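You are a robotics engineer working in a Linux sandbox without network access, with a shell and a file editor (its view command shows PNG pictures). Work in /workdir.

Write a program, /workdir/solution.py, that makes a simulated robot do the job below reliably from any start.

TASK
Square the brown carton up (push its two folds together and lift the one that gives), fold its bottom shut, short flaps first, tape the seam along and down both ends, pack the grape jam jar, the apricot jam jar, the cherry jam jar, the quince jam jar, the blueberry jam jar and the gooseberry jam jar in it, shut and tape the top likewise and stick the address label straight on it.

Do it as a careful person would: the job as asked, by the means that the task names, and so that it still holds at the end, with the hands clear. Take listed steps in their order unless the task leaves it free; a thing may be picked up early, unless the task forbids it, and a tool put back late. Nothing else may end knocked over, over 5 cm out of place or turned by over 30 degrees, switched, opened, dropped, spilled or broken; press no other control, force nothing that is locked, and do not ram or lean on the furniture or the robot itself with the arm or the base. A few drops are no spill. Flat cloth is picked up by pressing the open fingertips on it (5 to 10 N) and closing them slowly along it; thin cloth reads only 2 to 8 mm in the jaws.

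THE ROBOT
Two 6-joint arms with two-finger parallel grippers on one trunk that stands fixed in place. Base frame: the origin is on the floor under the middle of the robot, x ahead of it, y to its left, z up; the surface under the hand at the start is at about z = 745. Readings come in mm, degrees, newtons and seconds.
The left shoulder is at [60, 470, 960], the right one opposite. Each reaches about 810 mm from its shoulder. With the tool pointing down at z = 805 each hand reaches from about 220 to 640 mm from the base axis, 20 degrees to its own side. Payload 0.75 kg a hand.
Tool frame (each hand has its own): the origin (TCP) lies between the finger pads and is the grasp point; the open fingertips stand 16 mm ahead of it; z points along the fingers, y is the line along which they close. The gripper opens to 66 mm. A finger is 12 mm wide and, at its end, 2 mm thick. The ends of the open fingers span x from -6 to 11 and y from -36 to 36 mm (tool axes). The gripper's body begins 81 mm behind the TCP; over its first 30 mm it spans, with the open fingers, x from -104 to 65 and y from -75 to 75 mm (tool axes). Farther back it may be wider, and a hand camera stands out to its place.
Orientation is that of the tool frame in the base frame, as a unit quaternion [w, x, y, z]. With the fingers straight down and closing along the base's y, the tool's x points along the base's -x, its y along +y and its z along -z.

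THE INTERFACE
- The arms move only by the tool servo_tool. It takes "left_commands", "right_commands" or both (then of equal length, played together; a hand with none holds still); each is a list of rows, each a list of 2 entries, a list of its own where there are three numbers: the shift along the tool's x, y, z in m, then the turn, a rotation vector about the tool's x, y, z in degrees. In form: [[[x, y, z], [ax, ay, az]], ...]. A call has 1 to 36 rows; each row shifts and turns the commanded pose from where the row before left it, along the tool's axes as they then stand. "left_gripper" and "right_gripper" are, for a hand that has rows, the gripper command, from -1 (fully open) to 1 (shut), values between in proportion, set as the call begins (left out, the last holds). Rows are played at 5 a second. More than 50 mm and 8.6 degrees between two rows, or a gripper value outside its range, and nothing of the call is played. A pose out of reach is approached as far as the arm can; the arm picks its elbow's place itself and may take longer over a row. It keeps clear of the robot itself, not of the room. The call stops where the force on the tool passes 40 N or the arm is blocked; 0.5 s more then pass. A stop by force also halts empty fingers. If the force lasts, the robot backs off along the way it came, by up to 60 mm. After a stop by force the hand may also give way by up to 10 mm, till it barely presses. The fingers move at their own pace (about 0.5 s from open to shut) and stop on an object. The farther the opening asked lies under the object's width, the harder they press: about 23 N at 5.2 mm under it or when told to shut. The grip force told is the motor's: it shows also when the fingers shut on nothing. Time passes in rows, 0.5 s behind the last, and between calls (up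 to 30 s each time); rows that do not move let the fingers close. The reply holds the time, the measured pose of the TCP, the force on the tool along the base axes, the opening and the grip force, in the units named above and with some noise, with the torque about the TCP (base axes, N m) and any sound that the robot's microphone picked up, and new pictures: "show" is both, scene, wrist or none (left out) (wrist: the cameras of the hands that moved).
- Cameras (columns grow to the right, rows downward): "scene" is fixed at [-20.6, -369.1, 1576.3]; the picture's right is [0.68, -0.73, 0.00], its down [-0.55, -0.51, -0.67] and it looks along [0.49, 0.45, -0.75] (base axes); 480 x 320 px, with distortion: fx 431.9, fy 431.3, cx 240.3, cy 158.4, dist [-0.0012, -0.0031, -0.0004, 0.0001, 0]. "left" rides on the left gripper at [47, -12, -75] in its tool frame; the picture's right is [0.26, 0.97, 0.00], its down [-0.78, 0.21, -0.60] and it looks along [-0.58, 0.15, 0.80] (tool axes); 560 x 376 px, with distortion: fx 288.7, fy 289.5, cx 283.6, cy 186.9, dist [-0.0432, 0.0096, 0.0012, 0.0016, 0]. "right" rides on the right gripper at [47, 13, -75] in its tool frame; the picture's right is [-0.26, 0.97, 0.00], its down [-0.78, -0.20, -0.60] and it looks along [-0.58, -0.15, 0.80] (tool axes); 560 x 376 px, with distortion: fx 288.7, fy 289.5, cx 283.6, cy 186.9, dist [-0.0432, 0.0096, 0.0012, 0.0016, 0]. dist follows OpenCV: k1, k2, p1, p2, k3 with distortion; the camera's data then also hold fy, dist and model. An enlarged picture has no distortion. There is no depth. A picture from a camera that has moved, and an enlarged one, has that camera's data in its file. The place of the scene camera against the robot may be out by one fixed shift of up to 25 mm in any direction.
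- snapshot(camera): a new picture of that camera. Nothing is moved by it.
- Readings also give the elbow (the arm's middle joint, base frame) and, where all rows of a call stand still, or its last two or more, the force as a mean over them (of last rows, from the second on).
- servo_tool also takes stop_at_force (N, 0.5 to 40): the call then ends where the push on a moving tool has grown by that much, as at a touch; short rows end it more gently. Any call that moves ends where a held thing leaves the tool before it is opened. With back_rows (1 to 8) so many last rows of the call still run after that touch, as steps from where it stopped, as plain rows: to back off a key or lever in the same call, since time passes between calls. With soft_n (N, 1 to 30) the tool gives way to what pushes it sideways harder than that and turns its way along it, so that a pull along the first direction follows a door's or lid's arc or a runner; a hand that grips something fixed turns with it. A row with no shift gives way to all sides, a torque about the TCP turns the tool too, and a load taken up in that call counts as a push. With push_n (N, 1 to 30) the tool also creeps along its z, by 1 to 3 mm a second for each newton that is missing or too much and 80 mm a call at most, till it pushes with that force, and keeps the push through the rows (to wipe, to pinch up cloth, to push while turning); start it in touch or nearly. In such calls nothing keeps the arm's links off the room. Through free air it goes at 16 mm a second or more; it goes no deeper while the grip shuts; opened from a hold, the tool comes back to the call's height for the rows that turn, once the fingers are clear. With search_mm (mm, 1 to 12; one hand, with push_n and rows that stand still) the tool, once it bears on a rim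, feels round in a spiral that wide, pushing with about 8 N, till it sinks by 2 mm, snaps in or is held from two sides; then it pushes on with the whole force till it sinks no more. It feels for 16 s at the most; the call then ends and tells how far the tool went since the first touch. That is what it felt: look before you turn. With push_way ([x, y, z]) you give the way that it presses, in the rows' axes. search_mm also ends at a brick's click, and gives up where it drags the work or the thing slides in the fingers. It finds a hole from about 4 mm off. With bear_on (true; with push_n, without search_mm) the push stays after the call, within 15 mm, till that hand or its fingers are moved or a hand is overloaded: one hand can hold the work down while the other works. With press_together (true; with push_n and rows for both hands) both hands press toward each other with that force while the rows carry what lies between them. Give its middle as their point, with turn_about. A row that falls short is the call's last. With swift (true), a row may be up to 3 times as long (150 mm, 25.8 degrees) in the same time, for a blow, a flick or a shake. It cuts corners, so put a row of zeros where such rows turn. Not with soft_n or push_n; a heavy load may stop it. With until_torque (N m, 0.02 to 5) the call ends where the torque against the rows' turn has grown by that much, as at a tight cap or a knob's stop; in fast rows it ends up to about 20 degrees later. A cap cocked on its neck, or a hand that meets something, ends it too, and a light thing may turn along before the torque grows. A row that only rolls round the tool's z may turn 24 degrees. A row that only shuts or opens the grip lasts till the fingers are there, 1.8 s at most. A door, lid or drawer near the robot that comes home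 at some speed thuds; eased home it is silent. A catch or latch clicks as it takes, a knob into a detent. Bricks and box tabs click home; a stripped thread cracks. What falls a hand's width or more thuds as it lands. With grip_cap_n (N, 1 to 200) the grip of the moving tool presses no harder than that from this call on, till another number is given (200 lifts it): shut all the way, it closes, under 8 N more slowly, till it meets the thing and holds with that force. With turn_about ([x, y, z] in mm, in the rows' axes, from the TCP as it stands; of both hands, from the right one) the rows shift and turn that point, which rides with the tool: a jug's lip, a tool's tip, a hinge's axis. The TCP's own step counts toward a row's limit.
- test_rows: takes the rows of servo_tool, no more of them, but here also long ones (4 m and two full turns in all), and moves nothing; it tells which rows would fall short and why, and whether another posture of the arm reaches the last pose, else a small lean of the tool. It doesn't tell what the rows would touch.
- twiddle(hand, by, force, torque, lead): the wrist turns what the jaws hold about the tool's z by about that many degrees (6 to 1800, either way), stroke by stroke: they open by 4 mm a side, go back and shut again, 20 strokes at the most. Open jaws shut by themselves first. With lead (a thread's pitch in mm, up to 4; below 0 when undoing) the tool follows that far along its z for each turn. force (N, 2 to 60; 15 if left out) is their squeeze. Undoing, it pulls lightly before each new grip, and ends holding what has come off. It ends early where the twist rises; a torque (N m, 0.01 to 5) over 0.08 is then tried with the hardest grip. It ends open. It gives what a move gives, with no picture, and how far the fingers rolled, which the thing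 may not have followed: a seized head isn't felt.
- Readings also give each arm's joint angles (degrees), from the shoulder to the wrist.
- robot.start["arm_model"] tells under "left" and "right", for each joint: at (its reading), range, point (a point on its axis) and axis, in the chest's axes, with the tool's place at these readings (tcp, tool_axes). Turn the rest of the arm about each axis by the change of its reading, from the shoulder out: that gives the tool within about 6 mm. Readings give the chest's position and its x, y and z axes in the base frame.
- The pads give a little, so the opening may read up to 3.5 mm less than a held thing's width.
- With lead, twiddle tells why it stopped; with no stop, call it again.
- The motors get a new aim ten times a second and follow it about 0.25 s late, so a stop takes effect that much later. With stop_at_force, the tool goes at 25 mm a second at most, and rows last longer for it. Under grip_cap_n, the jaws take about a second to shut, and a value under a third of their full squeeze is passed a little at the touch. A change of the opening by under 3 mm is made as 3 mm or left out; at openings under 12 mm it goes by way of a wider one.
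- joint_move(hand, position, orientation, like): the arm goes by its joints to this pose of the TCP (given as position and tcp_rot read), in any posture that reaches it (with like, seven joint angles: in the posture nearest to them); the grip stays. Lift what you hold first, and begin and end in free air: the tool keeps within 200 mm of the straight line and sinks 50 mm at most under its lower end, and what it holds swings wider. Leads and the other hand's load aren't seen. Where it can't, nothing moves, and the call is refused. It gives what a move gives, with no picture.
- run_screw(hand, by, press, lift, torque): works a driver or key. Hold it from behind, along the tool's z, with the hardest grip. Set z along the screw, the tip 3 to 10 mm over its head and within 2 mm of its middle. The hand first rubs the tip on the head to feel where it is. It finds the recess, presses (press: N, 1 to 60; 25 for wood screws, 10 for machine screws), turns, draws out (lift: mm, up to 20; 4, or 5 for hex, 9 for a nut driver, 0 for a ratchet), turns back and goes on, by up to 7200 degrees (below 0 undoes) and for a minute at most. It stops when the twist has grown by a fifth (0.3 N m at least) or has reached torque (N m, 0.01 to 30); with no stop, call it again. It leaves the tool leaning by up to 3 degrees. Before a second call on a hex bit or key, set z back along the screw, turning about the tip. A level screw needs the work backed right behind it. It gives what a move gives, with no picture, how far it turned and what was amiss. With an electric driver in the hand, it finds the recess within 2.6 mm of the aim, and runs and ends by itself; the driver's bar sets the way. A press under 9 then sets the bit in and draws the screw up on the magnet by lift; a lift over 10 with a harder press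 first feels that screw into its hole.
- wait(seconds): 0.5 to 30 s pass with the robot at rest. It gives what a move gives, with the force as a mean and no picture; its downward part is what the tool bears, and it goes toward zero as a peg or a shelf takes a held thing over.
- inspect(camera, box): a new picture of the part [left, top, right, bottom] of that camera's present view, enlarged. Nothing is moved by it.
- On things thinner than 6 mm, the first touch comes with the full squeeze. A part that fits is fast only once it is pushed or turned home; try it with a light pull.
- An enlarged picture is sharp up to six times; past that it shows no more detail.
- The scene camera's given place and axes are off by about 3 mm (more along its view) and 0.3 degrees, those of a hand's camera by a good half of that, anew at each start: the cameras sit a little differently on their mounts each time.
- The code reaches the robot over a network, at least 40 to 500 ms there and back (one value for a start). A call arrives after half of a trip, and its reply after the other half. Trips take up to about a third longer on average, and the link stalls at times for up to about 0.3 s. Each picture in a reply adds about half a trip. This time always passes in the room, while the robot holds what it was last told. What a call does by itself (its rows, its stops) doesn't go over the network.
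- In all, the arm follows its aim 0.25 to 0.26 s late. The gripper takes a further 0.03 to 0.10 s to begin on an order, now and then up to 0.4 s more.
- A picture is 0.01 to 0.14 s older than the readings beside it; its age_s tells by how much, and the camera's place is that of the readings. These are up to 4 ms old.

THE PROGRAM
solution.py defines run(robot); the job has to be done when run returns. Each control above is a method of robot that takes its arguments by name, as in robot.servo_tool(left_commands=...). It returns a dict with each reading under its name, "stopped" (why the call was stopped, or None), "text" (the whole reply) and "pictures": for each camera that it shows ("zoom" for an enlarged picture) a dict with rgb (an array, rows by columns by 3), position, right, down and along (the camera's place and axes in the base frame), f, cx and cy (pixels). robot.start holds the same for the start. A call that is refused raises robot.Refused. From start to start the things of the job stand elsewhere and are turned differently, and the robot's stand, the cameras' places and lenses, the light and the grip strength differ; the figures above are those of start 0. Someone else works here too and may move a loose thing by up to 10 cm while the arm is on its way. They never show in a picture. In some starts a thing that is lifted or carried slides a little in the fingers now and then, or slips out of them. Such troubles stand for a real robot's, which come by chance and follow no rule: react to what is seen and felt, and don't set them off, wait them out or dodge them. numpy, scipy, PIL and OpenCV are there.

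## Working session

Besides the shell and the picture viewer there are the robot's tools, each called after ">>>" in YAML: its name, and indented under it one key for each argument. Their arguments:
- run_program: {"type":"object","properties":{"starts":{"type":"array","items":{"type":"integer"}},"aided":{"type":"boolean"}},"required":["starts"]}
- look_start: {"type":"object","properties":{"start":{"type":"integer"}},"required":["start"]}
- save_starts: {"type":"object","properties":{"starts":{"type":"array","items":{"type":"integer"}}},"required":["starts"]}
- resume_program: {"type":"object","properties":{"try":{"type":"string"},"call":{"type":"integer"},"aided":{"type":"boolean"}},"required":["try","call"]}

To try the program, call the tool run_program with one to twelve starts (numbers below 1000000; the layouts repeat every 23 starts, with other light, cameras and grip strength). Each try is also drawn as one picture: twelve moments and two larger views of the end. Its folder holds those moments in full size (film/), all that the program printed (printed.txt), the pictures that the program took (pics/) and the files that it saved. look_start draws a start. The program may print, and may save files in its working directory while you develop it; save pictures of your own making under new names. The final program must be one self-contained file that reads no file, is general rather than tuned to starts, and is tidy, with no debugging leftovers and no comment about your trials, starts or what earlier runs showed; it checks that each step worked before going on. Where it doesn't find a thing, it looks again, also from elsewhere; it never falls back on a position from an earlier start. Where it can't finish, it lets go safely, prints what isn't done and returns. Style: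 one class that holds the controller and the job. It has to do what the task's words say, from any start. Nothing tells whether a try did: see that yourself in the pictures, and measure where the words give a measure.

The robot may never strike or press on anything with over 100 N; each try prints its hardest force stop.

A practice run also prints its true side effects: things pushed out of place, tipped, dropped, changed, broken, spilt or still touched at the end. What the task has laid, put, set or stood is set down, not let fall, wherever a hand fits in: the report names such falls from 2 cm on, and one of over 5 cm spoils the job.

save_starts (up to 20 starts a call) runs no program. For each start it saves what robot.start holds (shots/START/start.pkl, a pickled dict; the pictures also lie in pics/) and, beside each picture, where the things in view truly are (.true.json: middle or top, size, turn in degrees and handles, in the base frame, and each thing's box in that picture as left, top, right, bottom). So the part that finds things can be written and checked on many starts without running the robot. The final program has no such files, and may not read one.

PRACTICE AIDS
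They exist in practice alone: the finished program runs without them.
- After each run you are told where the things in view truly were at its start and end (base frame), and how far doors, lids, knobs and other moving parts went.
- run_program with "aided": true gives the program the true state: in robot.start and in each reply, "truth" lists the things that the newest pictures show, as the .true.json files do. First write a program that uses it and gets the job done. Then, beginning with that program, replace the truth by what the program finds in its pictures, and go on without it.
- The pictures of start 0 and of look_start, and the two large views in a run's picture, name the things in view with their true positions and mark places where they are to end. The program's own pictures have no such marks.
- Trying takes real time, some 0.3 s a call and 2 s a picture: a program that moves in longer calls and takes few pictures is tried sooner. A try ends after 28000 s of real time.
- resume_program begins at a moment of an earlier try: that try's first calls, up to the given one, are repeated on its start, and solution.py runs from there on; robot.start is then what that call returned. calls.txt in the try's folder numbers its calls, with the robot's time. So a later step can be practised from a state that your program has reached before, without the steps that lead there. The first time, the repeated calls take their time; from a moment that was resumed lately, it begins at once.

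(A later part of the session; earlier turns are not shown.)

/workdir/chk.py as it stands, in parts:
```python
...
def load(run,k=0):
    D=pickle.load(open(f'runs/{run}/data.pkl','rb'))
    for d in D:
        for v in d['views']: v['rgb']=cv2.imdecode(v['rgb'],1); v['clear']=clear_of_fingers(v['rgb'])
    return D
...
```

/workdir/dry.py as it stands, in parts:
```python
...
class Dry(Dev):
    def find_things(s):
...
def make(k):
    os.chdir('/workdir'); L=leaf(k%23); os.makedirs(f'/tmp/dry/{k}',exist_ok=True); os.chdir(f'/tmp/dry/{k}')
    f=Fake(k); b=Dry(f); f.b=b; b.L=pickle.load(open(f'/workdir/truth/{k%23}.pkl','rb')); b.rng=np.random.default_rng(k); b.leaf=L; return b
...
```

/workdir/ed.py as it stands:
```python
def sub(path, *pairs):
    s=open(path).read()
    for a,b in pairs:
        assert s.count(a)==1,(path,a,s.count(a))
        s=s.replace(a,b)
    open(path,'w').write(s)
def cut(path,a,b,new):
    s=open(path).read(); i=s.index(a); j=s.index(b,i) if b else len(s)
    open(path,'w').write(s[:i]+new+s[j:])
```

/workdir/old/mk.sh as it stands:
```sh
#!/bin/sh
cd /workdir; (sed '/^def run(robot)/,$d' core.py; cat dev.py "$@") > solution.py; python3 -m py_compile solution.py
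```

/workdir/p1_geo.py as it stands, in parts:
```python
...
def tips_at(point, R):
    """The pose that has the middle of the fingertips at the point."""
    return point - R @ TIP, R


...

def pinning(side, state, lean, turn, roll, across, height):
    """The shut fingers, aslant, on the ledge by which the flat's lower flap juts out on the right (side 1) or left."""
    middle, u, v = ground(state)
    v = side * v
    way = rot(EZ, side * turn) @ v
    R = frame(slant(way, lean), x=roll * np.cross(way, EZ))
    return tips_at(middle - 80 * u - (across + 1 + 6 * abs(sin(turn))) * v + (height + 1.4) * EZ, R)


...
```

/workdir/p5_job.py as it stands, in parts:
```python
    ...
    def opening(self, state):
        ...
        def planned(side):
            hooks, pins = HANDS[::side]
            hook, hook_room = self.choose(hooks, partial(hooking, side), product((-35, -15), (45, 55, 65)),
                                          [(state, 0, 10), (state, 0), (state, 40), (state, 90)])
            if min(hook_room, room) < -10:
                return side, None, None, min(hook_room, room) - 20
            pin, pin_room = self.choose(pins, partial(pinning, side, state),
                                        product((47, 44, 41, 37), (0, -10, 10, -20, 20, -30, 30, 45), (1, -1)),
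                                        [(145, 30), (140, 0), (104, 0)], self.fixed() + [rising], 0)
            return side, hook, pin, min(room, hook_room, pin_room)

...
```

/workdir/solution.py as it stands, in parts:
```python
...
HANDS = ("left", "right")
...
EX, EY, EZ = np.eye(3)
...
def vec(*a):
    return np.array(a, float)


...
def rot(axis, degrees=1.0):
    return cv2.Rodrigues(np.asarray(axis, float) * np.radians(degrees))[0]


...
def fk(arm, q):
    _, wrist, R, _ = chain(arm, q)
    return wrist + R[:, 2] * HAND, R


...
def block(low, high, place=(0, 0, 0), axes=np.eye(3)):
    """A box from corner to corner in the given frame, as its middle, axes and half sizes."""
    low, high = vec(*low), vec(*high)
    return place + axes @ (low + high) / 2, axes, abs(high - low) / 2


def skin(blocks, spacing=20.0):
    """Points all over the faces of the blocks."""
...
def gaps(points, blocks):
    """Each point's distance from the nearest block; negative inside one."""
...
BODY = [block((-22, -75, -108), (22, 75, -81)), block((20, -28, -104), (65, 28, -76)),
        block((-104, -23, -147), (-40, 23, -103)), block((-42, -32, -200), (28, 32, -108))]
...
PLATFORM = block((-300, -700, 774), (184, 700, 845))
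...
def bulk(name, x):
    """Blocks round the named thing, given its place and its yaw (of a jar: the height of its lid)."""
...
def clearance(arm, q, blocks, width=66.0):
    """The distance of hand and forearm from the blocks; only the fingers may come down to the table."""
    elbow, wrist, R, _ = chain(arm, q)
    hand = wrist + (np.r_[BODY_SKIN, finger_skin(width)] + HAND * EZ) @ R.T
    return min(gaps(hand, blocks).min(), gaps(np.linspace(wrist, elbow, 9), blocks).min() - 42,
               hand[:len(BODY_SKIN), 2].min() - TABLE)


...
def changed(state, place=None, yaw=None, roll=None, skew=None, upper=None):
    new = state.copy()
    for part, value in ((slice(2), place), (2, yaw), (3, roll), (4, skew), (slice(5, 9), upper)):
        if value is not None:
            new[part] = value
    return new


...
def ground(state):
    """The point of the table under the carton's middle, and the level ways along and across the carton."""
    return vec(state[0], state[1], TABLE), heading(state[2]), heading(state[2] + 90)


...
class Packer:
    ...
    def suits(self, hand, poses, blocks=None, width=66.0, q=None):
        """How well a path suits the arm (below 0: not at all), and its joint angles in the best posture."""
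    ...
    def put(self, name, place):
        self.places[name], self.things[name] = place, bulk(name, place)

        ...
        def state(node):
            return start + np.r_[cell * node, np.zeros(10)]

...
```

```bash
cd /workdir && cat t51.py; cat dev2.py; cat mk.sh; cat sm.sh
```

```text
from solution import *
import dry,pickle
s=dry.make(5); s.find_things()
print({n:p.round() for n,p in s.places.items()})
def detail(state,side):
    hooks,pins=HANDS[::side]
    rising = block((-170, -112, 70), (170, 112, 140), ground(state)[0], rot(EZ, state[2]))
    out=[]
    for o in product((47,41,37,33,29),(0,-10,10,-20,20,-30,30,-45,45),(1,-1)):
        P=[pinning(side,state,*o,*k) for k in [(145,30),(140,0),(104,0)]]
        c,A=s.suits(pins,P,[],0)
        if c<-10: continue
        parts={n:min(clearance(s.arm[pins],q,b,0) for q in A)-3 for n,b in {**s.things,'plat':[PLATFORM],'rise':[rising]}.items()}
        parts['arm']=c; n=min(parts,key=parts.get); out.append((parts[n],o,n))
    out.sort(key=lambda x:-x[0]); return ' '.join('%s:%d%s'%(str(o).replace(' ',''),v,n[:4]) for v,o,n in out[:5])
for x,y,yaw in ((367,-20,5),(367,-10,0),(367,-5,-5),(367,-45,0),(367,-60,-5),(367,-80,-8),(367,0,10)):
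    st=changed(s.box,(x,y),yaw); print(x,y,yaw,'room',round(gaps(outline(st),s.fixed()).min()))
    for side in (1,-1):
        hooks=HANDS[::side][0]; h=s.choose(hooks,partial(hooking,side),product((-35,-15),(45,55,65)),[(st,0,10),(st,0),(st,40),(st,90)])[1]
        print('   ',side,'hook',round(h),detail(st,side))


from scipy.optimize import least_squares
import resource, pickle, traceback, copy, time, os, sys
np.set_printoptions(precision=1, suppress=True, linewidth=250)
WALLS = ('front', 'right', 'back', 'left')
def short(t): return t['name'].replace('brown carton ', '').replace(' jam jar', '')
def true_tube(T):
    """middle, axes (u, n, w) and skew from truth parts"""
    def res(x):
        K = rot(x[3:6]); u, n, w = K.T; s = u*cos(x[6]) + n*sin(x[6]); A = x[:3] - 100*u - 70*s
        P = [A, A+200*u, A+200*u+140*s, A+140*s, A]; o = []
        for k, name in enumerate(WALLS):
            d = unit(P[k+1]-P[k]); m = np.cross(w, d); c = (P[k]+P[k+1])/2 - 1.75*m
            t = T.get('brown carton' if k == 0 else name+' wall')
            if t: o += list(c - t['centre'])
            if t and k: o += list(30*(w - t['axis'])) + [2*((180-x[6] if k == 2 else x[6]) - t['now'])]
            for e, sg in (('bottom', 1), ('top', -1)):
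                t = T.get(f'{name} {e} flap')
                if t:
                    pv = c + sg*HINGE[k % 2]*w
                    o += list(pv - t['pivot']) + list(.5*(pv + 35.5*(sg*w*cos(t['now']) + m*sin(t['now'])) - t['centre'])) + list(30*(-sg*d - t['axis']))
        return np.array(o)
    if len(res(np.zeros(7))) < 15: return None
    for v in ([90,0,0], [0,0,0], [180,0,0], [-90,0,0], [0,0,120], [0,170,0], [60,60,60]):
        s = least_squares(res, np.r_[350, 0, 800, v, 60], max_nfev=60)
        if np.sqrt(np.mean(s.fun**2)) < 1.5: return s.x[:3], rot(s.x[3:6]), s.x[6]
def true_state(T, guess):
    fit = true_tube(T)
    if fit is None: return None
    M, K, th = fit; G = rot(EZ, guess[2]) @ rot(EX, guess[3]); out = []
    for S, order, flip in (((1,1,1), (0,1,2,3), 0), ((-1,-1,1), (2,3,0,1), 0), ((1,-1,-1), (2,1,0,3), 1), ((-1,1,-1), (0,3,2,1), 1)):
        A = K*S; yaw = yaw_of(A[:, 0]); roll = np.degrees(np.arctan2(A[2, 1], A[2, 2]))
        fl = [T.get(f'{WALLS[k]} {e} flap', {}).get('now', guess[5+4*i+j]) for i, e in enumerate(('top', 'bottom') if flip else ('bottom', 'top')) for j, k in enumerate(order)]
        out.append((np.trace(G.T @ A), vec(*M[:2], guess[2]+wrap(yaw-guess[2]), roll, 180-th if flip else th, *fl), M[2], np.degrees(np.arcsin(A[2, 0]))))
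    return max(out, key=lambda o: o[0])[1:]
def fmt(s): return ' '.join(f'{x:.0f}' for x in s[:2]) + ' y%.1f r%.0f k%.1f [' % tuple(s[2:5]) + ' '.join(f'{x:.0f}' for x in s[5:9]) + '|' + ' '.join(f'{x:.0f}' for x in s[9:]) + ']'
class Dev(Packer):
    SKIP = ('robot', 'last', 'f', 'LOG', 'ST', 'n', 'DATA', 'fresh', 't0', 'last_view', 'troubles', 'stage', 'surveyed', 'way_back')
    def __init__(s, robot):
        s.f = open('log.txt', 'w'); s.LOG = []; s.ST = {}; s.n = 0; s.T = {}; s.fresh = {}; s.DATA = []; s.stage = ''; s.quiet = 0; s.troubles = 0; s.t0 = time.time()
        s.dry = getattr(robot, 'dry', False) is True
        super().__init__(robot); s.absorb(robot.start)
        if 'RESUME' in globals() and not s.dry:
            s.n, S = pickle.load(open('/workdir/runs/'+RESUME[0]+'/st.pkl', 'rb'))[RESUME[1]]; s.__dict__.update(S)
            if 'AT' in globals():
                s.n = AT[0]; s.box = carton(*AT[1])
                for h in HANDS: s.resync(h)
                s.find_carton()
    def absorb(s, r):
        if r.get('truth') is not None and r.get('pictures'):
            s.fresh = {short(t): t for t in r['truth']}
            for n, t in s.fresh.items():
                if n in s.T and (n in JARS or n in ('red tape gun', 'label feeder', 'jam jar board', 'jam parcel leaflet')) and not s.way_back and t['centre'][2] < 790 and s.T[n]['centre'][2] < 790 and np.linalg.norm(vec(*t['centre'])-s.T[n]['centre']) > 8: s.note('MOVED', n, s.T[n]['centre'], t['centre'], s.T[n].get('yaw'), t.get('yaw'), 'call', s.n)
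            s.T.update(s.fresh)
    def mark(s, name):
        s.ST[name] = (s.n, copy.deepcopy({k: v for k, v in s.__dict__.items() if k not in s.SKIP and not callable(v)}))
        pickle.dump(s.ST, open('st.pkl', 'wb')); s.note('MARK', name, 'call', s.n, 't%.0f' % s.last['t'], 'cpu%.0f' % time.process_time(), 'mb%d' % (resource.getrusage(0).ru_maxrss/1024))
    def note(s, *a):
        if str(a[0]) != 'choose' or not s.quiet: print(*a, file=s.f, flush=True)
    def opening(s, *a):
        s.quiet += 1; r = super().opening(*a); s.quiet -= 1; return r
    def choose(s, *a, **k):
        s.quiet += 1; r = super().choose(*a, **k); s.quiet -= 1; return r
    def plan(s, hand, *a, **k):
        maker, value = s.choose(hand, *a, **k)
        if value < 8: s.note('  PLAN', hand, sys._getframe(1).f_code.co_name, round(value), [x for x in maker.args if np.ndim(x) == 0])
        if value < -8: raise RuntimeError(f"the {hand} hand has no room")
        return maker
    def call(s, tool, **a):
        r = super().call(tool, **a); s.n += 1; s.absorb(r)
        if tool in ('servo_tool', 'joint_move') and not s.dry:
            hands = [h for h in HANDS if h+'_commands' in a or a.get('hand') == h]
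            o = f"{s.n} {sys._getframe(1).f_code.co_name[0]}{s.where()}"
            for h in hands: o += f" |{h[0]} {s.measured(h)[0].round()} e{s.lag(h).round(1)} F{np.array(r[h+'_ft_force']).round()} w{r[h+'_gripper_width']:.0f}"
            if r.get('stopped'): o += ' STOP ' + r['stopped'][:130]
            if 'out of reach' in r['text']: o += ' TEXT ' + r['text'][r['text'].find('out of reach')-20:][:260].replace('\n', ' ')
            if r.get('heard'): o += ' HEARD ' + str(r['heard'])
            s.note('.' + ' '.join(o.replace('. ', ' ').replace('.]', ']').replace('-0 ', '0 ').replace('-0]', '0]').split()).replace('[ ', '['))
        return r
    def where(s):
        f = sys._getframe(2)
        while f.f_code.co_name in ('play', 'move', 'swing', 'go', 'shift', 'grip', 'move_both', 'go_both', 'call', 'roll'): f = f.f_back
        return f' {f.f_code.co_name}:{f.f_lineno}'
    def view(s, hand):
        if s.dry: return {'hand': hand}
        v = super().view(hand); v['truth'] = s.fresh; v['n'] = s.n; v['arms'] = {h: (s.arm[h], s.read_joints(h)+s.errors[h][:6], s.last[h+'_gripper_width']) for h in HANDS}
        s.last_view = v; return v
    def scene(s):
        s.call('snapshot', camera='scene'); return s.fresh
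    def keep(s, kind, views, **k):
        s.DATA.append(dict(kind=kind, stage=s.stage, n=s.n, views=[{**{k: x for k, x in v.items() if k not in ('colour', 'likeness')}, 'rgb': cv2.imencode('.png', v['rgb'])[1], 'clear': None} for v in views], things=copy.deepcopy(s.things), **k))
    def truth_of(s, views):
        T = {}
        for v in views: T.update(v['truth'])
        return T
    def aided(s): return s.robot.start.get('truth') is not None or bool(s.T)
    def note_box(s, views, guesses, x, support):
        true = None; by = sys._getframe(1).f_code.co_name
        if s.aided(): true = true_state({**s.scene(), **s.truth_of(views)}, x); true = true and true[0]
        s.keep('carton', views, guesses=list(guesses), true=true, by=by, found=x)
        e = '' if true is None else ' err ' + ' '.join('%.0f' % v for v in (x-true)[:9])
        bad = true is not None and (abs(x-true)[:5].max() > 6 or abs(x-true)[5:9].max() > 12) or borne_out(support) < 0.55
        s.note('  BOX' if by == 'find_carton' else '  CONF' if bad else '.conf', fmt(x), '%.2f/%d' % (borne_out(support), len(support)) + (e if bad or by == 'find_carton' else ''))
    def note_views(s, kind, views): s.keep(kind, views, box=s.box)
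    def note_sight(s, name, x, support):
        t = s.T.get({'tape gun': 'red tape gun', 'label': 'address label'}.get(name, name)); e = ''
        if t and name not in ('board', 'leaflet'):
            true = vec(*t['handles'][0][:2], t['yaw']) if name == 'tape gun' else vec(*t['centre'][:2], t['yaw']+90 if name == 'label' else t['centre'][2]+28.5)
            e = 'err ' + ' '.join('%.0f' % v for v in x-true)
        by = sys._getframe(2).f_code.co_name; quiet = by in ('sight_all', '<listcomp>') or (borne_out(support) > .5 and (not e or abs(x-true).max() < 7))
        if by not in ('sight_all', '<listcomp>'): s.keep('sight', [s.last_view], name=name, found=x, true=t, by=by)
        s.note('.see' if quiet else '  SEE', by, name, ' '.join('%.0f' % v for v in x), '%.2f/%d' % (borne_out(support), len(support)), e)
    def note_seat(s, seat, support):
        s.keep('seat', [s.last_view], found=seat); g = s.aided() and s.scene().get('red tape gun'); e = ''
        if g:
            p, R = s.measured('right'); H = (vec(*g['handles'][0])-p) @ R; d = down(0, -34) @ ((vec(*g['centre'])-p) @ R - H)
            pitch = 34 + np.degrees(np.arctan2(-d[2], d[0])); e = 'true %s %.1f' % ((-down(0, -pitch) @ H).round(), pitch)
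        s.note('  seat', seat, '%.2f' % borne_out(support), e)
    def note_trouble(s, e):
        s.note('TROUBLE', '/'.join(f'{x.name}:{x.lineno}' for x in traceback.extract_tb(e.__traceback__)[1:][-4:]), str(e)[:150], 'call', s.n); s.note_state()
        s.troubles += 1
        if s.troubles >= globals().get('MAXTROUBLE', 8): raise KeyError('enough')
    def note_state(s):
        if not s.aided() or s.box is None: return
        t = true_state(s.scene(), s.box); s.note('.state' if sys._getframe(1).f_code.co_name != 'note_trouble' else '  state', 'none' if t is None else fmt(t[0]) + ' z%.0f p%.0f' % (t[1]-TABLE, t[2]))
    def survey(s):
        views = super().survey(); s.surveyed = views; return views
    def find_things(s):
        try: super().find_things()
        finally: s.keep('survey', s.__dict__.pop('surveyed', []), errors=copy.deepcopy(s.errors), true=dict(s.T))
    def note_roller(s, top, u):
        g = s.aided() and s.scene().get('red tape gun')
        if not g: return
        grasp = seat_of(s.seat)
        H, C = vec(*g['handles'][0]), vec(*g['centre']); p, R = s.measured('right'); Z = R @ grasp[1].T @ EZ; d = unit(C-H); Z = unit(Z-d*(d@Z))
        X = rot(Z, -10.4) @ d; P = C + 141.5*X - 51*np.cross(Z, X); A = np.c_[u, np.cross(EZ, u), EZ]; P0 = p + R @ grasp[1].T @ (ROLLER - grasp[0])
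        t = true_state(s.fresh, s.box); T = top if t is None else vec(*t[0][:2], t[1]+50.25)
        s.note('.   roller', ((P-T) @ A).round(), 'vs model', ((P-P0) @ A).round(), 'box', ((T-top) @ A).round())
    def note_jars(s):
        if not s.aided(): return
        s.view('left'); M, u, w = s.upright()
        s.note('.jars', *[f"{n[:3]}{((vec(*t['centre'])-vec(*M[:2], TABLE)) @ np.c_[u, w, EZ]).round().astype(int).tolist()}t{t['tilt']}" for n, t in s.fresh.items() if n in JARS and np.linalg.norm(t['centre']-M) < 110])
    def note_label(s, place, support):
        M, u, w = s.upright(); s.keep('label', [s.last_view], box=s.box, found=place)
        o = ('  label', ((vec(*place[:2], 0)-M) @ np.c_[u, w]).round(), round(place[2]-s.box[2]), '%.2f' % borne_out(support))
        if s.aided():
            s.scene(); L = s.T['address label']
            o += ('true', ((vec(*L['centre'])-M) @ np.c_[u, w, EZ]).round(), 'yaw', round(wrap(L['yaw']+90-s.box[2])), 'tilt', L['tilt'], L['foot_top_z'])
        s.note(*o)
    def steps(s):
        steps = list(enumerate(super().steps()))
        if 'RESUME' in globals():
            first = RESUME[1]
            if isinstance(first, str): first = 2 if first == 'shut1' else 10; steps[first] = (first, ('tape', lambda e=first == 2, once=[1]: (once and once.pop() and s.tape_end(e), s.close_end(e))))
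            steps = steps[first:]
        def wrapped(k, name, step):
            if s.stage != name: s.stage = name; s.note('==', k, name); s.mark(k)
            if k >= globals().get('UNTIL', 99): raise KeyError('until')
            step()
        return [(name, partial(wrapped, k, name, step)) for k, (name, step) in steps]
def run(robot):
    b = Dev(robot)
    try: b.work(); b.note('END t%.0f calls %d real %.0f cpu %.0f' % (b.last['t'], b.n, time.time()-b.t0, time.process_time()))
    except Exception as e: b.note('EXC', '/'.join(f'{x.name}:{x.lineno}' for x in traceback.extract_tb(e.__traceback__)[2:]), repr(e)); print('EXC', b.stage, repr(e))
    pickle.dump(b.DATA, open('data.pkl', 'wb'))
    return b
#!/bin/sh
# mk.sh ["RESUME=(..)"] : dev build
cd /workdir; (cat p1_geo.py p2_img.py p2b_fit.py p3_ctl.py p4_vis.py p5_job.py dev2.py; for a in "$@"; do echo "$a"; done) > solution.py; python3 -m py_compile solution.py
#!/bin/sh
# sm.sh run-prefix: troubles and notable lines of all its starts
for d in /workdir/runs/$1_*; do echo "# $(basename $d)"; grep -E "${P:-^TROUBLE|^EXC|^END|^MOVED|^NO |CONF|SEE|SHOVE|label \[|  state|PLAN.* -}" $d/log.txt | sed 's/-0 /0 /g; s/\[0 0 0 0|0 0 0 0\]//; s/(the readings.*call/call/; s/; the commanded.*call/ call/; s/stopped in row//' | cut -c1-${C:-170} | head -${N:-14}; done
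```

```bash
cd /workdir && ./mk.sh && sed -n 1,200p runs/122_start74/log.txt | cut -c1-190 | grep -v "^\.see\|^calib" | sed -n 20,75p; python3 t51.py
```

```text
.31 s survey:1213 |r [251 -309 961] e[1.1 1.3 1.2] F[2 7 0] w66
.33 s survey:1213 |r [429 -140 925] e[-1.2 0.2 5 ] F[-9 -11 -1] w66
.35 s survey:1213 |r [289 -17 1097] e[-0.8 2.5 -2.9] F[8 8 3] w66
.36 s survey:1213 |r [288 -19 1039] e[-2.2 1.2 8.7] F[2 1 4] w66
.38 s survey:1213 |r [403 -41 990] e[3.3 -0.5 10.3] F[1 1 3] w66
.40 s survey:1213 |r [282 -290 1040] e[1.8 0.5 0.3] F[6 1 2] w66
.42 s park:1185 |r [288 -296 1128] e[-0.4 -0.1 -4.1] F[-1 -1 -6] w66
  BOX 364 -92 y-3.0 r90 k3.6 [0 0 0 0|0 0 0 0] 0.85/228 err -4 -4 0 -0 2 0 0 0 0
== 1 squaring the carton up
MARK 1 call 45 t54 cpu25 mb247
GOAL [367.4 -20.2   5. ] -3
WAY 373 13 [([364.0, -50.0, 5.0], (90, 66, 66)), ([364.0, -22.0, 5.0], (90, -70, -104))]
.46 s slide:1480 |l [307 53 807] e[1.4 1.3 5.3] F[-3 6 2] w66
.47 s slide:1480 |r [294 -226 806] e[4 1.6 4.6] F[3 0 3] w66
.conf 366 -91 y-3.6 r90 k3.6 [0 0 0 0|0 0 0 0] 0.73/77
.51 p slide:1486 |l [307 52 763] e[1.6 1.4 1.7] F[0 0 0] w66 |r [290 -226 762] e[-0.3 0.7 0.3] F[0 0 0] w66
.52 p slide:1487 |l [303 39 764] e[-1.8 0.2 2.1] F[1 6 2] w66 |r [290 -218 762] e[-1.5 -2.4 0.2] F[-5 -11 4] w66
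.53 p slide:1488 |l [288 71 764] e[0.8 -1.2 2.1] F[1 3 0] w66 |r [310 -187 762] e[0.5 -4.2 0.3] F[-3 -11 2] w66
.54 p slide:1489 |l [287 81 762] e[1.2 -0.9 0.7] F[2 -6 -2] w66 |r [309 -192 762] e[-0.7 1.2 0.4] F[0 -1 -1] w66
.55 p slide:1490 |l [287 90 810] e[1.7 1.1 -1.5] F[2 -2 -1] w66 |r [309 -201 809] e[-1.3 -1.4 -2.2] F[3 2 -2] w66
.56 s park:1185 |l [288 294 1197] e[0.3 -1.4 -4.7] F[0 -2 -5] w66
.57 s park:1185 |l [290 294 1133] e[1.7 -1.4 1.1] F[6 -3 5] w66
.58 s park:1185 |r [288 -295 1127] e[-0.4 1.3 -4.4] F[-1 1 -6] w66
  BOX 368 -49 y5.6 r90 k2.4 [0 0 0 0|0 0 0 0] 0.84/239 err -2 -4 1 0 0 0 0 0 0
GOAL [367.4 -20.2   5. ] -3
WAY 69 2 [([368.0, -21.0, 6.0], (90, -70, -104))]
.62 s slide:1480 |l [425 99 807] e[0.9 2.6 5.1] F[-8 9 2] w66
.63 s slide:1480 |r [486 -181 807] e[0.5 -2.8 5.4] F[-10 -7 1] w66
.conf 370 -49 y4.8 r90 k2.4 [0 0 0 0|0 0 0 0] 0.80/44
.67 p slide:1486 |l [424 98 762] e[-0.2 2.1 0.1] F[-6 6 0] w66 |r [486 -178 764] e[0.3 -0.5 2.5] F[-3 -2 1] w66
.68 p slide:1487 |l [424 87 762] e[-2.2 2.5 0.1] F[0 6 1] w66 |r [485 -170 762] e[0.9 -4.4 0.4] F[-3 -10 0] w66
.69 p slide:1488 |l [426 113 761] e[-0.3 -0.4 -0.4] F[7 -2 0] w66 |r [486 -146 762] e[4.1 -7.3 0.9] F[1 -8 0] w66
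.70 p slide:1489 |l [425 122 761] e[-0.3 -0.7 -0.3] F[1 -2 -1] w66 |r [482 -148 762] e[-0.9 0.7 0.2] F[6 4 -2] w66
.71 p slide:1490 |l [424 130 811] e[-0.6 -0.1 -0.6] F[4 -3 -2] w66 |r [482 -156 810] e[-1.7 -0.7 -1.6] F[0 1 -2] w66
.72 s park:1185 |l [289 294 1197] e[0.8 -1.3 -4.6] F[0 -1 -4] w66
.73 s park:1185 |l [289 294 1133] e[1.5 -1.7 1.4] F[6 -4 6] w66
.74 s park:1185 |r [290 -294 1132] e[1.9 1.7 0.1] F[4 3 4] w66
  BOX 369 -23 y6.1 r90 k1.7 [0 0 0 0|0 0 0 0] 0.81/240 err -1 -4 1 -0 -0 0 0 0 0
GOAL [367.4 -20.2   5. ] -3
.78 s open_up:1500 |r [313 -186 864] e[4 0.8 5.4] F[2 0 3] w66
.79 s open_up:1500 |r [314 -184 799] e[4.9 3.1 10.2] F[-3 -2 18] w66
.80 s open_up:1501 |l [523 -18 816] e[2.1 2.5 7.5] F[-13 10 4] w66
.conf 373 -22 y4.6 r90 k1.7 [0 0 0 0|0 0 0 0] 0.83/102
.84 p open_up:1503 |r [315 -183 798] e[7.1 -1.4 31.2] F[-3 -2 8] w22 STOP stopped in row 3 (right hand): the force on the tool passed its limit at 50 N (the readings are from after the stop)
TROUBLE open_up:1503/move:1006/play:1002/check:971 stopped in row 3 (right hand): the force on the tool passed its limit at 50 N (the readings are from after the stop); the commanded pose is
  state 370 -19 y5.3 r90 k2.1 [0 -0 0 0|0 -0 0 0] z6 p-0
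.86 p let_go:2250 |l [525 -20 824] e[1.6 -1.5 7.9] F[1 0 -5] w66
.87 p draw_off:2240 |l [524 20 893] e[3.8 -1.5 17.1] F[3 -1 -2] w66
.88 p let_go:2250 |r [314 -184 798] e[-1.1 -0.2 0.3] F[-3 -2 -5] w47
.89 p draw_off:2240 |r [320 -218 865] e[2.2 2.2 4.1] F[-1 1 -1] w47
.90 s park:1185 |l [289 293 1132] e[1.7 -2.9 0.5] F[6 -5 5] w66
.91 s park:1185 |r [288 -296 1127] e[0.1 0.2 -4.9] F[0 0 -6] w47
.92 p park:1187 |r [288 -296 1128] e[0.3 -0.1 -3.8] F[0 0 -3] w66
  BOX 369 -23 y6.0 r90 k1.5 [0 0 0 0|0 0 0 0] 0.81/244 err -2 -4 1 -0 -0 0 0 0 0
GOAL [367.4 -20.2   5. ] -3
.96 s open_up:1500 |r [313 -186 864] e[4.5 0.6 5.1] F[1 -1 3] w66
{'grape': array([244., 237., 812.]), 'apricot': array([272., 152., 812.]), 'cherry': array([327., 265., 812.]), 'quince': array([356., 180., 812.]), 'blueberry': array([410., 293., 812.]), 'gooseberry': array([439., 208., 812.]), 'tape gun': array([ 251., -512.,   -1.]), 'label': array([ 409., -292.,  -32.]), 'board': array([341., 223.,  19.]), 'leaflet': array([588., -12., -12.])}
367 -20 5 room 12
    1 hook -2 (41,0,-1):-2rise (41,-10,-1):-5rise (41,0,1):-5labe (41,-10,1):-6plat (47,-10,1):-7plat
    -1 hook -9 (37,10,1):-16apri (37,10,-1):-16apri (41,10,-1):-16apri (47,10,1):-16apri (41,10,1):-16apri
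367 -10 0 room -3
    1 hook -9 (47,10,1):0labe (41,0,-1):-2rise (41,10,1):-5rise (41,-10,-1):-5rise (41,10,-1):-6rise
    -1 hook -2 (29,30,-1):-20rise (33,-30,-1):-20apri (33,-30,1):-20apri (33,20,-1):-21apri (33,20,1):-21apri
367 -5 -5 room -10
    1 hook -21 (47,20,1):2plat (47,20,-1):2rise (47,30,1):0rise (47,-10,-1):0plat (47,10,-1):0labe
    -1 hook 3 (47,45,-1):-16quin (37,10,1):-17cher (47,10,1):-17cher (41,10,1):-18cher (33,10,-1):-19rise
367 -45 0 room 21
    1 hook -999 (41,0,-1):-2rise (41,-10,-1):-5rise (41,10,-1):-6rise (41,0,1):-6plat (47,-30,-1):-7plat
    -1 hook -2 (37,-20,1):-15rise (37,-10,1):-16apri (41,-20,1):-17grap (37,-30,1):-18apri (37,0,-1):-18apri
367 -60 -5 room 23
    1 hook -999 (41,0,-1):-2rise (41,-10,-1):-5rise (41,10,-1):-6rise (41,20,1):-7rise (41,20,-1):-9rise
    -1 hook -5 (47,45,-1):-16quin (47,-30,1):-17apri (37,10,-1):-18quin (41,-30,1):-18apri (37,20,-1):-19quin
367 -80 -8 room 20
    1 hook -999 (41,0,-1):-2rise (41,10,-1):-6rise (41,20,1):-7rise (41,-10,-1):-8plat (47,20,1):-9labe
    -1 hook -9 (37,0,-1):-13quin (47,0,-1):-13quin (41,0,-1):-13quin (47,45,-1):-15rise (47,30,1):-16quin
367 0 10 room -2
    1 hook 5 (41,-10,-1):-5rise (41,-10,1):-6rise (47,-20,1):-7plat (41,-20,-1):-7rise (41,0,1):-8labe
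    -1 hook -999 (41,20,1):-19apri (41,20,-1):-19apri (37,20,-1):-19apri (37,20,1):-19apri (37,30,-1):-19apri
```

```bash
cd /workdir && ls runs/122_start74/ runs/122_start74/film; ls runs | grep -E "start(5|28|51|74)$"
```

```text
runs/122_start74/:
calls.txt
data.pkl
film
film.png
log.txt
pics
printed.txt
solution.py
st.pkl

runs/122_start74/film:
00_0s.png
01_24s.png
02_78s.png
03_123s.png
04_151s.png
05_186s.png
06_236s.png
07_293s.png
08_346s.png
09_399s.png
10_489s.png
11_505s.png
113_start5
118_start28
119_start28
120_start51
122_start74
```

```bash
cd /workdir && for r in 118_start28 119_start28 120_start51; do echo "# $r"; grep -E "GOAL|open_up|BOX|TROUBLE|^table|^landed" runs/$r/log.txt | cut -c1-130 | sed -n 1,16p; done; python3 - <<'E'
import json,glob
for f in glob.glob('/workdir/shots/5/**/*.true.json',recursive=True)[:3]:
    for t in json.load(open(f)):
        if 'label' in t['name']: print(f[-22:],t)
E
```

```text
# 118_start28
  BOX 365 -89 y-2.9 r90 k4.8 [0 0 0 0|0 0 0 0] 0.80/231 err -3 -2 1 -0 3 0 0 0 0
GOAL [362.2 -69.  -15. ] 0
TROUBLE slide:1446/move_both:999/play:982/check:951 stopped in row 7 (right hand): the force on the tool passed its limit at 46 N 
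  BOX 365 -89 y-2.6 r90 k4.7 [0 0 0 0|0 0 0 0] 0.81/228 err -3 -2 1 -0 3 0 0 0 0
GOAL [362.2 -69.  -15. ] 0
TROUBLE slide:1446/move_both:999/play:982/check:951 stopped in row 7 (right hand): the force on the tool passed its limit at 44 N 
  BOX 365 -89 y-2.8 r90 k5.0 [0 0 0 0|0 0 0 0] 0.80/228 err -3 -2 1 -0 3 0 0 0 0
GOAL [362.2 -69.  -15. ] 0
TROUBLE slide:1446/move_both:999/play:982/check:951 stopped in row 7 (right hand): the force on the tool passed its limit at 45 N 
  BOX 365 -89 y-2.7 r90 k4.7 [0 0 0 0|0 0 0 0] 0.80/230 err -3 -1 1 -0 3 0 0 0 0
GOAL [362.2 -69.  -15. ] 0
TROUBLE slide:1446/move_both:999/play:982/check:951 stopped in row 7 (right hand): the force on the tool passed its limit at 46 N 
  BOX 365 -89 y-2.8 r90 k4.9 [0 0 0 0|0 0 0 0] 0.81/227 err -3 -1 1 -0 3 0 0 0 0
GOAL [362.2 -69.  -15. ] 0
TROUBLE slide:1446/move_both:999/play:982/check:951 stopped in row 7 (right hand): the force on the tool passed its limit at 45 N 
# 119_start28
# 120_start51
  BOX 364 -91 y-3.4 r90 k4.1 [0 0 0 0|0 0 0 0] 0.85/224 err -4 -4 0 -0 2 0 0 0 0
GOAL [368.  15.   0.] 0
  BOX 363 -91 y-3.4 r90 k4.2 [0 0 0 0|0 0 0 0] 0.86/224 err -4 -4 -0 -0 2 0 0 0 0
  BOX 364 -91 y-3.2 r90 k4.1 [0 0 0 0|0 0 0 0] 0.86/225 err -4 -4 0 -0 2 0 0 0 0
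  BOX 364 -91 y-3.3 r90 k4.3 [0 0 0 0|0 0 0 0] 0.85/225 err -4 -4 0 -0 2 0 0 0 0
  BOX 364 -91 y-3.4 r90 k4.2 [0 0 0 0|0 0 0 0] 0.85/224 err -4 -4 -0 -0 2 0 0 0 0
  BOX 363 -91 y-3.3 r90 k4.1 [0 0 0 0|0 0 0 0] 0.85/224 err -4 -4 0 -0 2 0 0 0 0
  BOX 363 -91 y-3.4 r90 k4.2 [0 0 0 0|0 0 0 0] 0.86/224 err -4 -4 -0 -0 2 0 0 0 0
  BOX 364 -91 y-3.2 r90 k4.1 [0 0 0 0|0 0 0 0] 0.86/225 err -4 -4 0 -0 2 0 0 0 0
TROUBLE wrapped:2441/set_up:1652/open_up:1488/lay_out:1417 the flat carton won't slide into place call 66
  BOX 364 -90 y-2.8 r90 k4.0 [0 0 0 0|0 0 0 0] 0.83/218 err -4 -3 1 -0 2 0 0 0 0
GOAL [368.  15.   0.] 0
  BOX 364 -91 y-2.9 r90 k4.1 [0 0 0 0|0 0 0 0] 0.84/218 err -4 -3 0 -0 2 0 0 0 0
  BOX 364 -91 y-2.8 r90 k4.2 [0 0 0 0|0 0 0 0] 0.83/219 err -3 -3 0 -0 2 0 0 0 0
  BOX 364 -90 y-2.9 r90 k4.2 [0 0 0 0|0 0 0 0] 0.84/219 err -4 -3 0 -0 2 0 0 0 0
  BOX 364 -90 y-2.9 r90 k4.2 [0 0 0 0|0 0 0 0] 0.83/219 err -4 -3 0 -0 2 0 0 0 0Traceback (most recent call last):
  File "<stdin>", line 4, in <module>
TypeError: string indices must be integers, not 'str'
```

View /workdir/runs/122_start74/film/03_123s.png

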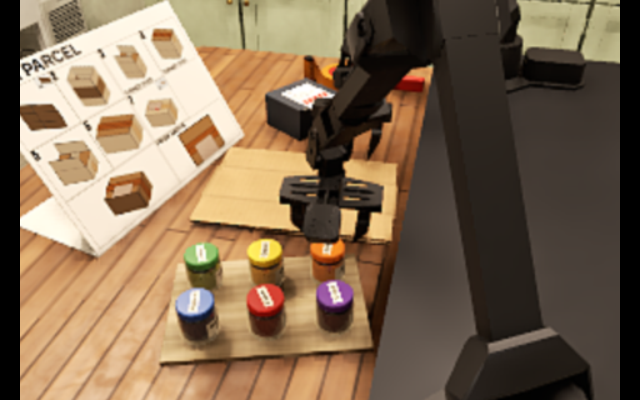

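```bash
cd /workdir && python3 - <<'E'
import json,glob,pickle
import numpy as np
D=pickle.load(open('runs/122_start74/data.pkl','rb'))
for d in D:
    if d['kind']=='survey':
        for n,t in d['true'].items():
            if 'label' in n or 'leaflet' in n or 'board' in n: print(n,t)
        print(d['things']['label'])
print([ (d['kind'],d['n']) for d in D][:40])
E
grep -n "label" runs/122_start74/log.txt | head
```

```text
address label {'name': 'address label', 'centre': [411.0, -288.0, 820.0], 'size': [76.0, 114.0, 0.0], 'yaw': -122.0, 'tilt': 0, 'foot_top_z': [819.0, 821.0]}
jam jar board {'name': 'jam jar board', 'centre': [343.0, 227.0, 750.0], 'size': [180.0, 270.0, 10.0], 'yaw': -71.0, 'tilt': 0, 'foot_top_z': [745.0, 755.0]}
label feeder {'name': 'label feeder', 'centre': [433.0, -301.0, 782.0], 'size': [120.0, 118.0, 75.0], 'yaw': -122.0, 'tilt': 0, 'foot_top_z': [745.0, 820.0]}
jam parcel leaflet {'name': 'jam parcel leaflet', 'centre': [679.0, -31.0, 878.0], 'size': [420.0, 193.0, 265.0], 'yaw': -102.0, 'tilt': 0, 'foot_top_z': [745.0, 1010.0]}
[(array([ 433.18513058, -304.72532614,  782.5       ]), array([[ 0.85192797,  0.52365898,  0.        ],
       [-0.52365898,  0.85192797,  0.        ],
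       [ 0.        ,  0.        ,  1.        ]]), array([59. , 60. , 37.5])), (array([ 411.0350033 , -291.11019258,  807.5       ]), array([[ 0.85192797,  0.52365898,  0.        ],
       [-0.52365898,  0.85192797,  0.        ],
       [ 0.        ,  0.        ,  1.        ]]), array([57. , 38. , 12.5]))]
[('carton', 45), ('survey', 45), ('carton', 50), ('carton', 61), ('carton', 66), ('carton', 77), ('carton', 83), ('carton', 95), ('carton', 101), ('carton', 113), ('carton', 119), ('carton', 131), ('carton', 137), ('carton', 149), ('carton', 155), ('carton', 167), ('carton', 173), ('carton', 185), ('carton', 191)]
35:.see sight_all label 409 -292 -32 0.81/155 err -2 -4 -0
46:.see sight_all label 411 -291 -32 0.91/154 err 0 -3 0
```

```bash
cd /workdir && sed -n 76,86p runs/122_start74/calls.txt | cut -c1-420; cat > t52.py <<'E'
from solution import *
import pickle,chk
D=pickle.load(open('runs/122_start74/data.pkl','rb'))
d=[d for d in D if d['n']==83][0]
for v in d['views']:
    arm,q,w=v['arms']['right']; p,R=fk(arm,q); print(v['hand'],p,R.round(2),q)
    cv2.imwrite('v/a_%s.png'%v['hand'],cv2.imdecode(v['rgb'],1)[...,::-1])
F=bulk('label',vec(411,-288,-32))
for b in BODY:
    P=p+skin([b],6)@R.T
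    for f in F+[PLATFORM]:
        g=gaps(P,[f]); print(g.min().round(),P[g.argmin()].round(),end=' | ')
    print()
print([ (d['n'],v['hand']) for v in d['views']])
E
python3 t52.py; ls runs/122_start74/pics | sed -n 28,45p
```

```text
76 160.8 s snapshot
77 161.8 s snapshot
78 164.4 s joint_move
79 165.5 s joint_move
80 168.6 s joint_move
81 168.7 s snapshot
82 168.8 s snapshot
83 169.0 s snapshot
84 170.1 s servo_tool
85 170.2 s snapshot
86 171.7 s servo_tool
left [ 313.8 -183.8  798.2] [[-1.  -0.1 -0.1]
 [-0.1  0.7  0.7]
 [-0.   0.7 -0.7]] [ 30.   22.5 130.7  82.5  37.7 -49.4]
right [ 313.8 -183.8  798.2] [[-1.  -0.1 -0.1]
 [-0.1  0.7  0.7]
 [-0.   0.7 -0.7]] [ 30.   22.5 130.7  82.5  37.7 -49.4]
12.0 [ 348. -305.  825.] | -2.0 [ 346. -290.  817.] | 99.0 [ 348. -309.  829.] | 
99.0 [ 302. -276.  857.] | 54.0 [ 301. -265.  844.] | 99.0 [ 302. -276.  857.] | 
41.0 [ 384. -263.  861.] | 40.0 [ 361. -265.  860.] | 99.0 [ 427. -288.  894.] | 
40.0 [ 364. -275.  858.] | 38.0 [ 353. -276.  858.] | 99.0 [ 369. -337.  926.] | 
[(83, 'left'), (83, 'right')]
031_right.png
034_right.json
034_right.png
036_right.json
036_right.png
038_right.json
038_right.png
041_right.json
041_right.png
044_right.json
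044_right.png
047_right.json
047_right.png
049_right.json
049_right.png
052_left.json
052_left.png
054_right.json
```

```bash
cd /workdir && python3 - <<'E'
from ed import *
sub('p1_geo.py',("def pinning(side, state, lean, turn, roll, across, height):","def pinning(side, state, along, lean, turn, roll, across, height):"),
 ("return tips_at(middle - 80 * u - (across","return tips_at(middle + along * u - (across"))
sub('p5_job.py',("product((47, 44, 41, 37), (0, -10, 10, -20, 20, -30, 30, 45), (1, -1)),","product((-80, -100), (47, 44, 41), (0, -10, 10, -20, 20, -30, 30, 45), (1, -1)),"))
E
./mk.sh; sed -i 's/product((47,41,37,33,29),/product((-80,-100,-115),(47,44,41),/' t51.py; python3 t51.py; cat drysum.sh; sed -n 1,200p dry.py | head -80
```

```text
{'grape': array([244., 237., 812.]), 'apricot': array([272., 152., 812.]), 'cherry': array([327., 265., 812.]), 'quince': array([356., 180., 812.]), 'blueberry': array([410., 293., 812.]), 'gooseberry': array([439., 208., 812.]), 'tape gun': array([ 251., -512.,   -1.]), 'label': array([ 409., -292.,  -32.]), 'board': array([341., 223.,  19.]), 'leaflet': array([588., -12., -12.])}
367 -20 5 room 12
    1 hook -2 (-115,47,20,1):0labe (-115,44,20,1):-1rise (-80,41,0,-1):-2rise (-100,41,0,-1):-2rise (-115,41,0,-1):-2rise
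    -1 hook -9 (-80,44,10,1):-15apri (-100,44,30,1):-15apri (-100,44,30,-1):-15apri (-80,44,10,-1):-15quin (-80,41,10,-1):-16apri
367 -10 0 room -3
    1 hook -9 (-100,47,20,1):3plat (-115,44,0,-1):2plat (-115,47,0,-1):2labe (-100,47,20,-1):2rise (-115,47,20,-1):2rise
    -1 hook -2 (-100,41,20,1):-18apri (-100,41,20,-1):-18apri (-100,44,20,-1):-19cher (-100,47,10,1):-19apri (-100,47,10,-1):-19apri
367 -5 -5 room -10
    1 hook -21 (-80,47,20,1):2plat (-100,47,10,-1):2labe (-100,47,20,-1):2rise (-115,47,20,-1):2rise (-80,47,20,-1):2rise
    -1 hook 3 (-80,47,45,-1):-16quin (-80,47,10,1):-17cher (-80,44,10,1):-18cher (-80,44,45,-1):-18rise (-80,41,10,1):-18cher
367 -45 0 room 21
    1 hook -999 (-115,47,30,1):0rise (-100,41,0,-1):-2rise (-80,41,0,-1):-2rise (-115,41,0,-1):-2rise (-115,47,30,-1):-3labe
    -1 hook -2 (-100,41,10,-1):-16apri (-115,41,10,1):-16apri (-115,41,30,-1):-16apri (-115,41,20,-1):-16apri (-115,47,20,-1):-16apri
367 -60 -5 room 23
    1 hook -999 (-100,47,30,1):-1labe (-100,41,0,-1):-2rise (-80,41,0,-1):-2rise (-100,44,30,1):-4rise (-80,41,-10,-1):-5rise
    -1 hook -5 (-115,41,10,-1):-15apri (-115,44,10,-1):-15apri (-100,41,0,-1):-15apri (-100,41,-20,1):-16apri (-115,41,-10,1):-16apri
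367 -80 -8 room 20
    1 hook -999 (-80,41,0,-1):-2rise (-100,47,30,1):-5plat (-80,41,10,-1):-6rise (-100,41,10,-1):-6rise (-115,44,20,-1):-6labe
    -1 hook -9 (-80,47,0,-1):-13quin (-80,41,0,-1):-13quin (-80,44,0,-1):-13quin (-100,47,45,-1):-15rise (-80,47,45,-1):-15rise
367 0 10 room -2
    1 hook 5 (-115,41,0,-1):-2rise (-100,41,0,1):-2rise (-100,41,0,-1):-2rise (-115,44,10,1):-5labe (-115,47,0,1):-5plat
    -1 hook -999 (-80,44,20,-1):-18apri (-80,44,20,1):-18apri (-80,41,20,1):-19apri (-80,41,20,-1):-19apri (-80,47,20,1):-19apri
for k in "$@"; do echo "$k: $(grep -E "${G:-GOAL|WAY}" /tmp/dry/$k/log.txt | sed 's/  */ /g; s/\.0//g; s/, /,/g' | tr '\n' ';' | cut -c1-${C:-260})"; done
"""kinematic dry run of the dev build on layouts"""
import pickle,os,sys,time,numpy as np
os.environ['OMP_NUM_THREADS']='1'
sys.path.insert(0,'/workdir')
from solution import *
import solution as S
class Fake:
    dry=True
    class Refused(Exception): pass
    def __init__(s,k): s.start=pickle.load(open(f'/workdir/shots/0/start.pkl','rb')); s.r=dict(s.start); s.b=None
    def reply(s,**a):
        b=s.b; st=[f.name for f in traceback.extract_stack()]
        for h in HANDS:
            p,R=fk(AS_READ[h],b.q[h]); x,y,z,w=Rotation.from_matrix(R).as_quat()
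            s.r.update({h+'_position':p,h+'_tcp_rot':[w,x,y,z],h+'_joint angles':np.insert(b.q[h],2,0)})
            if h+'_gripper' in a: s.r[h+'_gripper_width']=max(33*(1-a[h+'_gripper']),3 if 'pinch' in st else 48 if 'pack' in st else 20 if 'take_gun' in st else 3)
        return dict(s.r,stopped=None,text='',pictures={},heard='ripsnap')
    def __getattr__(s,k): return s.reply
class Dry(Dev):
    def find_things(s):
        T=s.L; r=s.rng; off=r.normal(0,3,2); N=lambda c: vec(*c[:2])+off
        for n in JARS: s.put(n,vec(*N(T[n]['centre']),LID_LEVEL))
        g=T['red tape gun']; s.put('tape gun',vec(*N(g['handles'][0]),g['yaw']))
        g=T['address label']; s.put('label',vec(*N(g['centre']),g['yaw']+90))
        g=T['jam jar board']; s.put('board',vec(*N(g['centre']),g['yaw']+90))
        s.put('leaflet',s.leaf); s.things.pop('unseen')
        s.box=true_state(T,carton(400,0,T['brown carton']['yaw'],90,2))[0]; s.box[:2]+=off; s.box[5:]=0; s.note('FLAT',s.box[:5])
        for h in HANDS: s.park(h)
    def find(s,hand,name,yaw,aside=(0,0,0),least=0,**o): s.look(hand,vec(*s.places[name][:2],TABLE+60)+aside,yaw,**o)
    def find_carton(s,*g,hands=HANDS):
        if g:
            by=sys._getframe(1).f_code.co_name; sd={'open_up':(10,8,5),'carry':(6,6,3),'slide':(4,2,1)}.get(by,(2,2,1))
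            s.box=g[0].copy(); s.box[:3]+=s.rng.normal(0,1,3)*sd
        for h in hands: s.park(h)
        s.note('  BOX',fmt(s.box))
    def confirm(s,*h,**k): return s.box
    def confirm_thing(s,h,n): return s.places[n]
    def see_gun(s): pass
    def taped(s):
        M,u,v=s.upright()
        for hand in HANDS: end=SIDE[hand]*u; s.look(hand,M+50*EZ+80*end,yaw_of(-end)-30*SIDE[hand],(45,55),(280,240)); s.park(hand)
        return True
    def labelled(s): s.lab=getattr(s,'lab',0)+1; return s.lab>1
    def aided(s): return False
    def mark(s,n): pass
    def bear(s,*a,**k): return np.zeros(3)
def leaf(k):
    if not os.path.exists(f'/workdir/truth/leaf{k}.pkl'):
        import vt; V,T=vt.surv(k); x,sup=locate(V[::2],'white',leaflet_shape,vec(630,0,0),(20,20,8),120,range(-24,25,6)); pickle.dump(x,open(f'/workdir/truth/leaf{k}.pkl','wb'))
    return pickle.load(open(f'/workdir/truth/leaf{k}.pkl','rb'))
def make(k):
    os.chdir('/workdir'); L=leaf(k%23); os.makedirs(f'/tmp/dry/{k}',exist_ok=True); os.chdir(f'/tmp/dry/{k}')
    f=Fake(k); b=Dry(f); f.b=b; b.L=pickle.load(open(f'/workdir/truth/{k%23}.pkl','rb')); b.rng=np.random.default_rng(k); b.leaf=L; return b
def one(k):
    t=time.time(); b=make(k); sys.stdout=open('/dev/null','w')
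    try: b.work(); o='end'
    except Exception as e: o='' if 'until' in repr(e) else f'FAIL {b.stage}: {e!r} '+'/'.join(f'{x.name}:{x.lineno}' for x in traceback.extract_tb(e.__traceback__)[-3:])
    log=open('log.txt').read().split('\n'); out=[]
    for l in log:
        w=l.split()
        if not w: continue
        if w[0]=='TROUBLE': out.append('!'+w[1].split('/')[-2].split(':')[0]+'/'+w[1].split('/')[-1].split(':')[0])
        elif w[0]=='WAY': out.append('W')
        elif w[0] in('GOAL','STAND','TURN','SHOVE','ROLL','righting','TIP','LABEL','PACK','SWERVE'): out.append('' if w[0] in('PACK','SWERVE') and float(w[-1])>=2 else w[0][:2]+(w[-1] if float(w[-1])<6 else ''))
        elif w[0]=='PLAN' and float(w[3])<0: out.append(w[2][:6]+w[3])
    return f'{k} {" ".join(out)} {o} {time.time()-t:.0f}s'
if __name__=='__main__':
    from multiprocessing import Pool
    with Pool(2) as p:
        for r in p.imap(one,[int(a) for a in sys.argv[1:]] or range(23)): print(r,flush=True)
```

```bash
cd /workdir && cat > t53.py <<'E'
from solution import *
import dry,pickle
s=dry.make(5); s.find_things(); s.put('label',vec(411,-288,-32))
def detail(state,side):
    hooks,pins=HANDS[::side]
    rising = block((-170, -112, 70), (170, 112, 140), ground(state)[0], rot(EZ, state[2]))
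    for o in product((-80,-100,-115),(47,44,41),(0,-10,10,20),(1,-1)):
        P=[pinning(side,state,*o,*k) for k in [(145,30),(140,0),(104,0)]]
        c,A=s.suits(pins,P,[],0)
        if c<-10: continue
        parts={n:round(min(clearance(s.arm[pins],q,b,0) for q in A)-3) for n,b in {'label':s.things['label'],'plat':[PLATFORM],'rise':[rising]}.items()}
        parts['arm']=round(c)
        if min(parts.values())>-6: print(o,parts)
for x,y,yaw in ((369,-23,6),(367,-20,5)):
    st=changed(s.box,(x,y),yaw); print(x,y,yaw); detail(st,1)
E
python3 t53.py
```

```text
369 -23 6
(-80, 41, 0, -1) {'label': -4, 'plat': 22, 'rise': -3, 'arm': 49}
(-80, 41, -10, -1) {'label': -2, 'plat': 22, 'rise': -5, 'arm': 41}
(-100, 44, 0, 1) {'label': -5, 'plat': -4, 'rise': 3, 'arm': 54}
(-100, 41, 0, 1) {'label': -2, 'plat': -5, 'rise': -3, 'arm': 47}
(-100, 41, 0, -1) {'label': -2, 'plat': 22, 'rise': -3, 'arm': 48}
(-100, 41, -10, -1) {'label': -2, 'plat': 22, 'rise': -5, 'arm': 41}
(-100, 41, 10, 1) {'label': -4, 'plat': 9, 'rise': -5, 'arm': 56}
(-115, 47, 10, 1) {'label': -2, 'plat': -4, 'rise': 7, 'arm': 62}
(-115, 47, 20, 1) {'label': -5, 'plat': 10, 'rise': 4, 'arm': 59}
(-115, 47, 20, -1) {'label': -5, 'plat': 10, 'rise': 2, 'arm': 58}
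(-115, 44, 10, 1) {'label': 1, 'plat': -1, 'rise': 1, 'arm': 61}
(-115, 44, 20, 1) {'label': -3, 'plat': 12, 'rise': -2, 'arm': 62}
(-115, 41, 0, -1) {'label': -2, 'plat': 21, 'rise': -3, 'arm': 47}
(-115, 41, -10, -1) {'label': -2, 'plat': 10, 'rise': -5, 'arm': 42}
(-115, 41, 10, 1) {'label': 4, 'plat': -3, 'rise': -5, 'arm': 55}
367 -20 5
(-80, 41, 0, -1) {'label': -2, 'plat': 22, 'rise': -3, 'arm': 47}
(-80, 41, -10, -1) {'label': -2, 'plat': 22, 'rise': -5, 'arm': 39}
(-100, 44, 10, 1) {'label': -4, 'plat': 4, 'rise': 1, 'arm': 60}
(-100, 41, 0, -1) {'label': -2, 'plat': 22, 'rise': -3, 'arm': 46}
(-100, 41, -10, -1) {'label': -2, 'plat': 19, 'rise': -5, 'arm': 40}
(-100, 41, 10, 1) {'label': -2, 'plat': 5, 'rise': -5, 'arm': 54}
(-115, 47, 20, 1) {'label': 1, 'plat': 8, 'rise': 4, 'arm': 59}
(-115, 47, 20, -1) {'label': -5, 'plat': 10, 'rise': 2, 'arm': 58}
(-115, 44, 20, 1) {'label': 2, 'plat': 6, 'rise': -2, 'arm': 62}
(-115, 44, 20, -1) {'label': -3, 'plat': 16, 'rise': -4, 'arm': 61}
(-115, 41, 0, -1) {'label': -2, 'plat': 16, 'rise': -3, 'arm': 46}
(-115, 41, -10, -1) {'label': -2, 'plat': 4, 'rise': -5, 'arm': 41}
```

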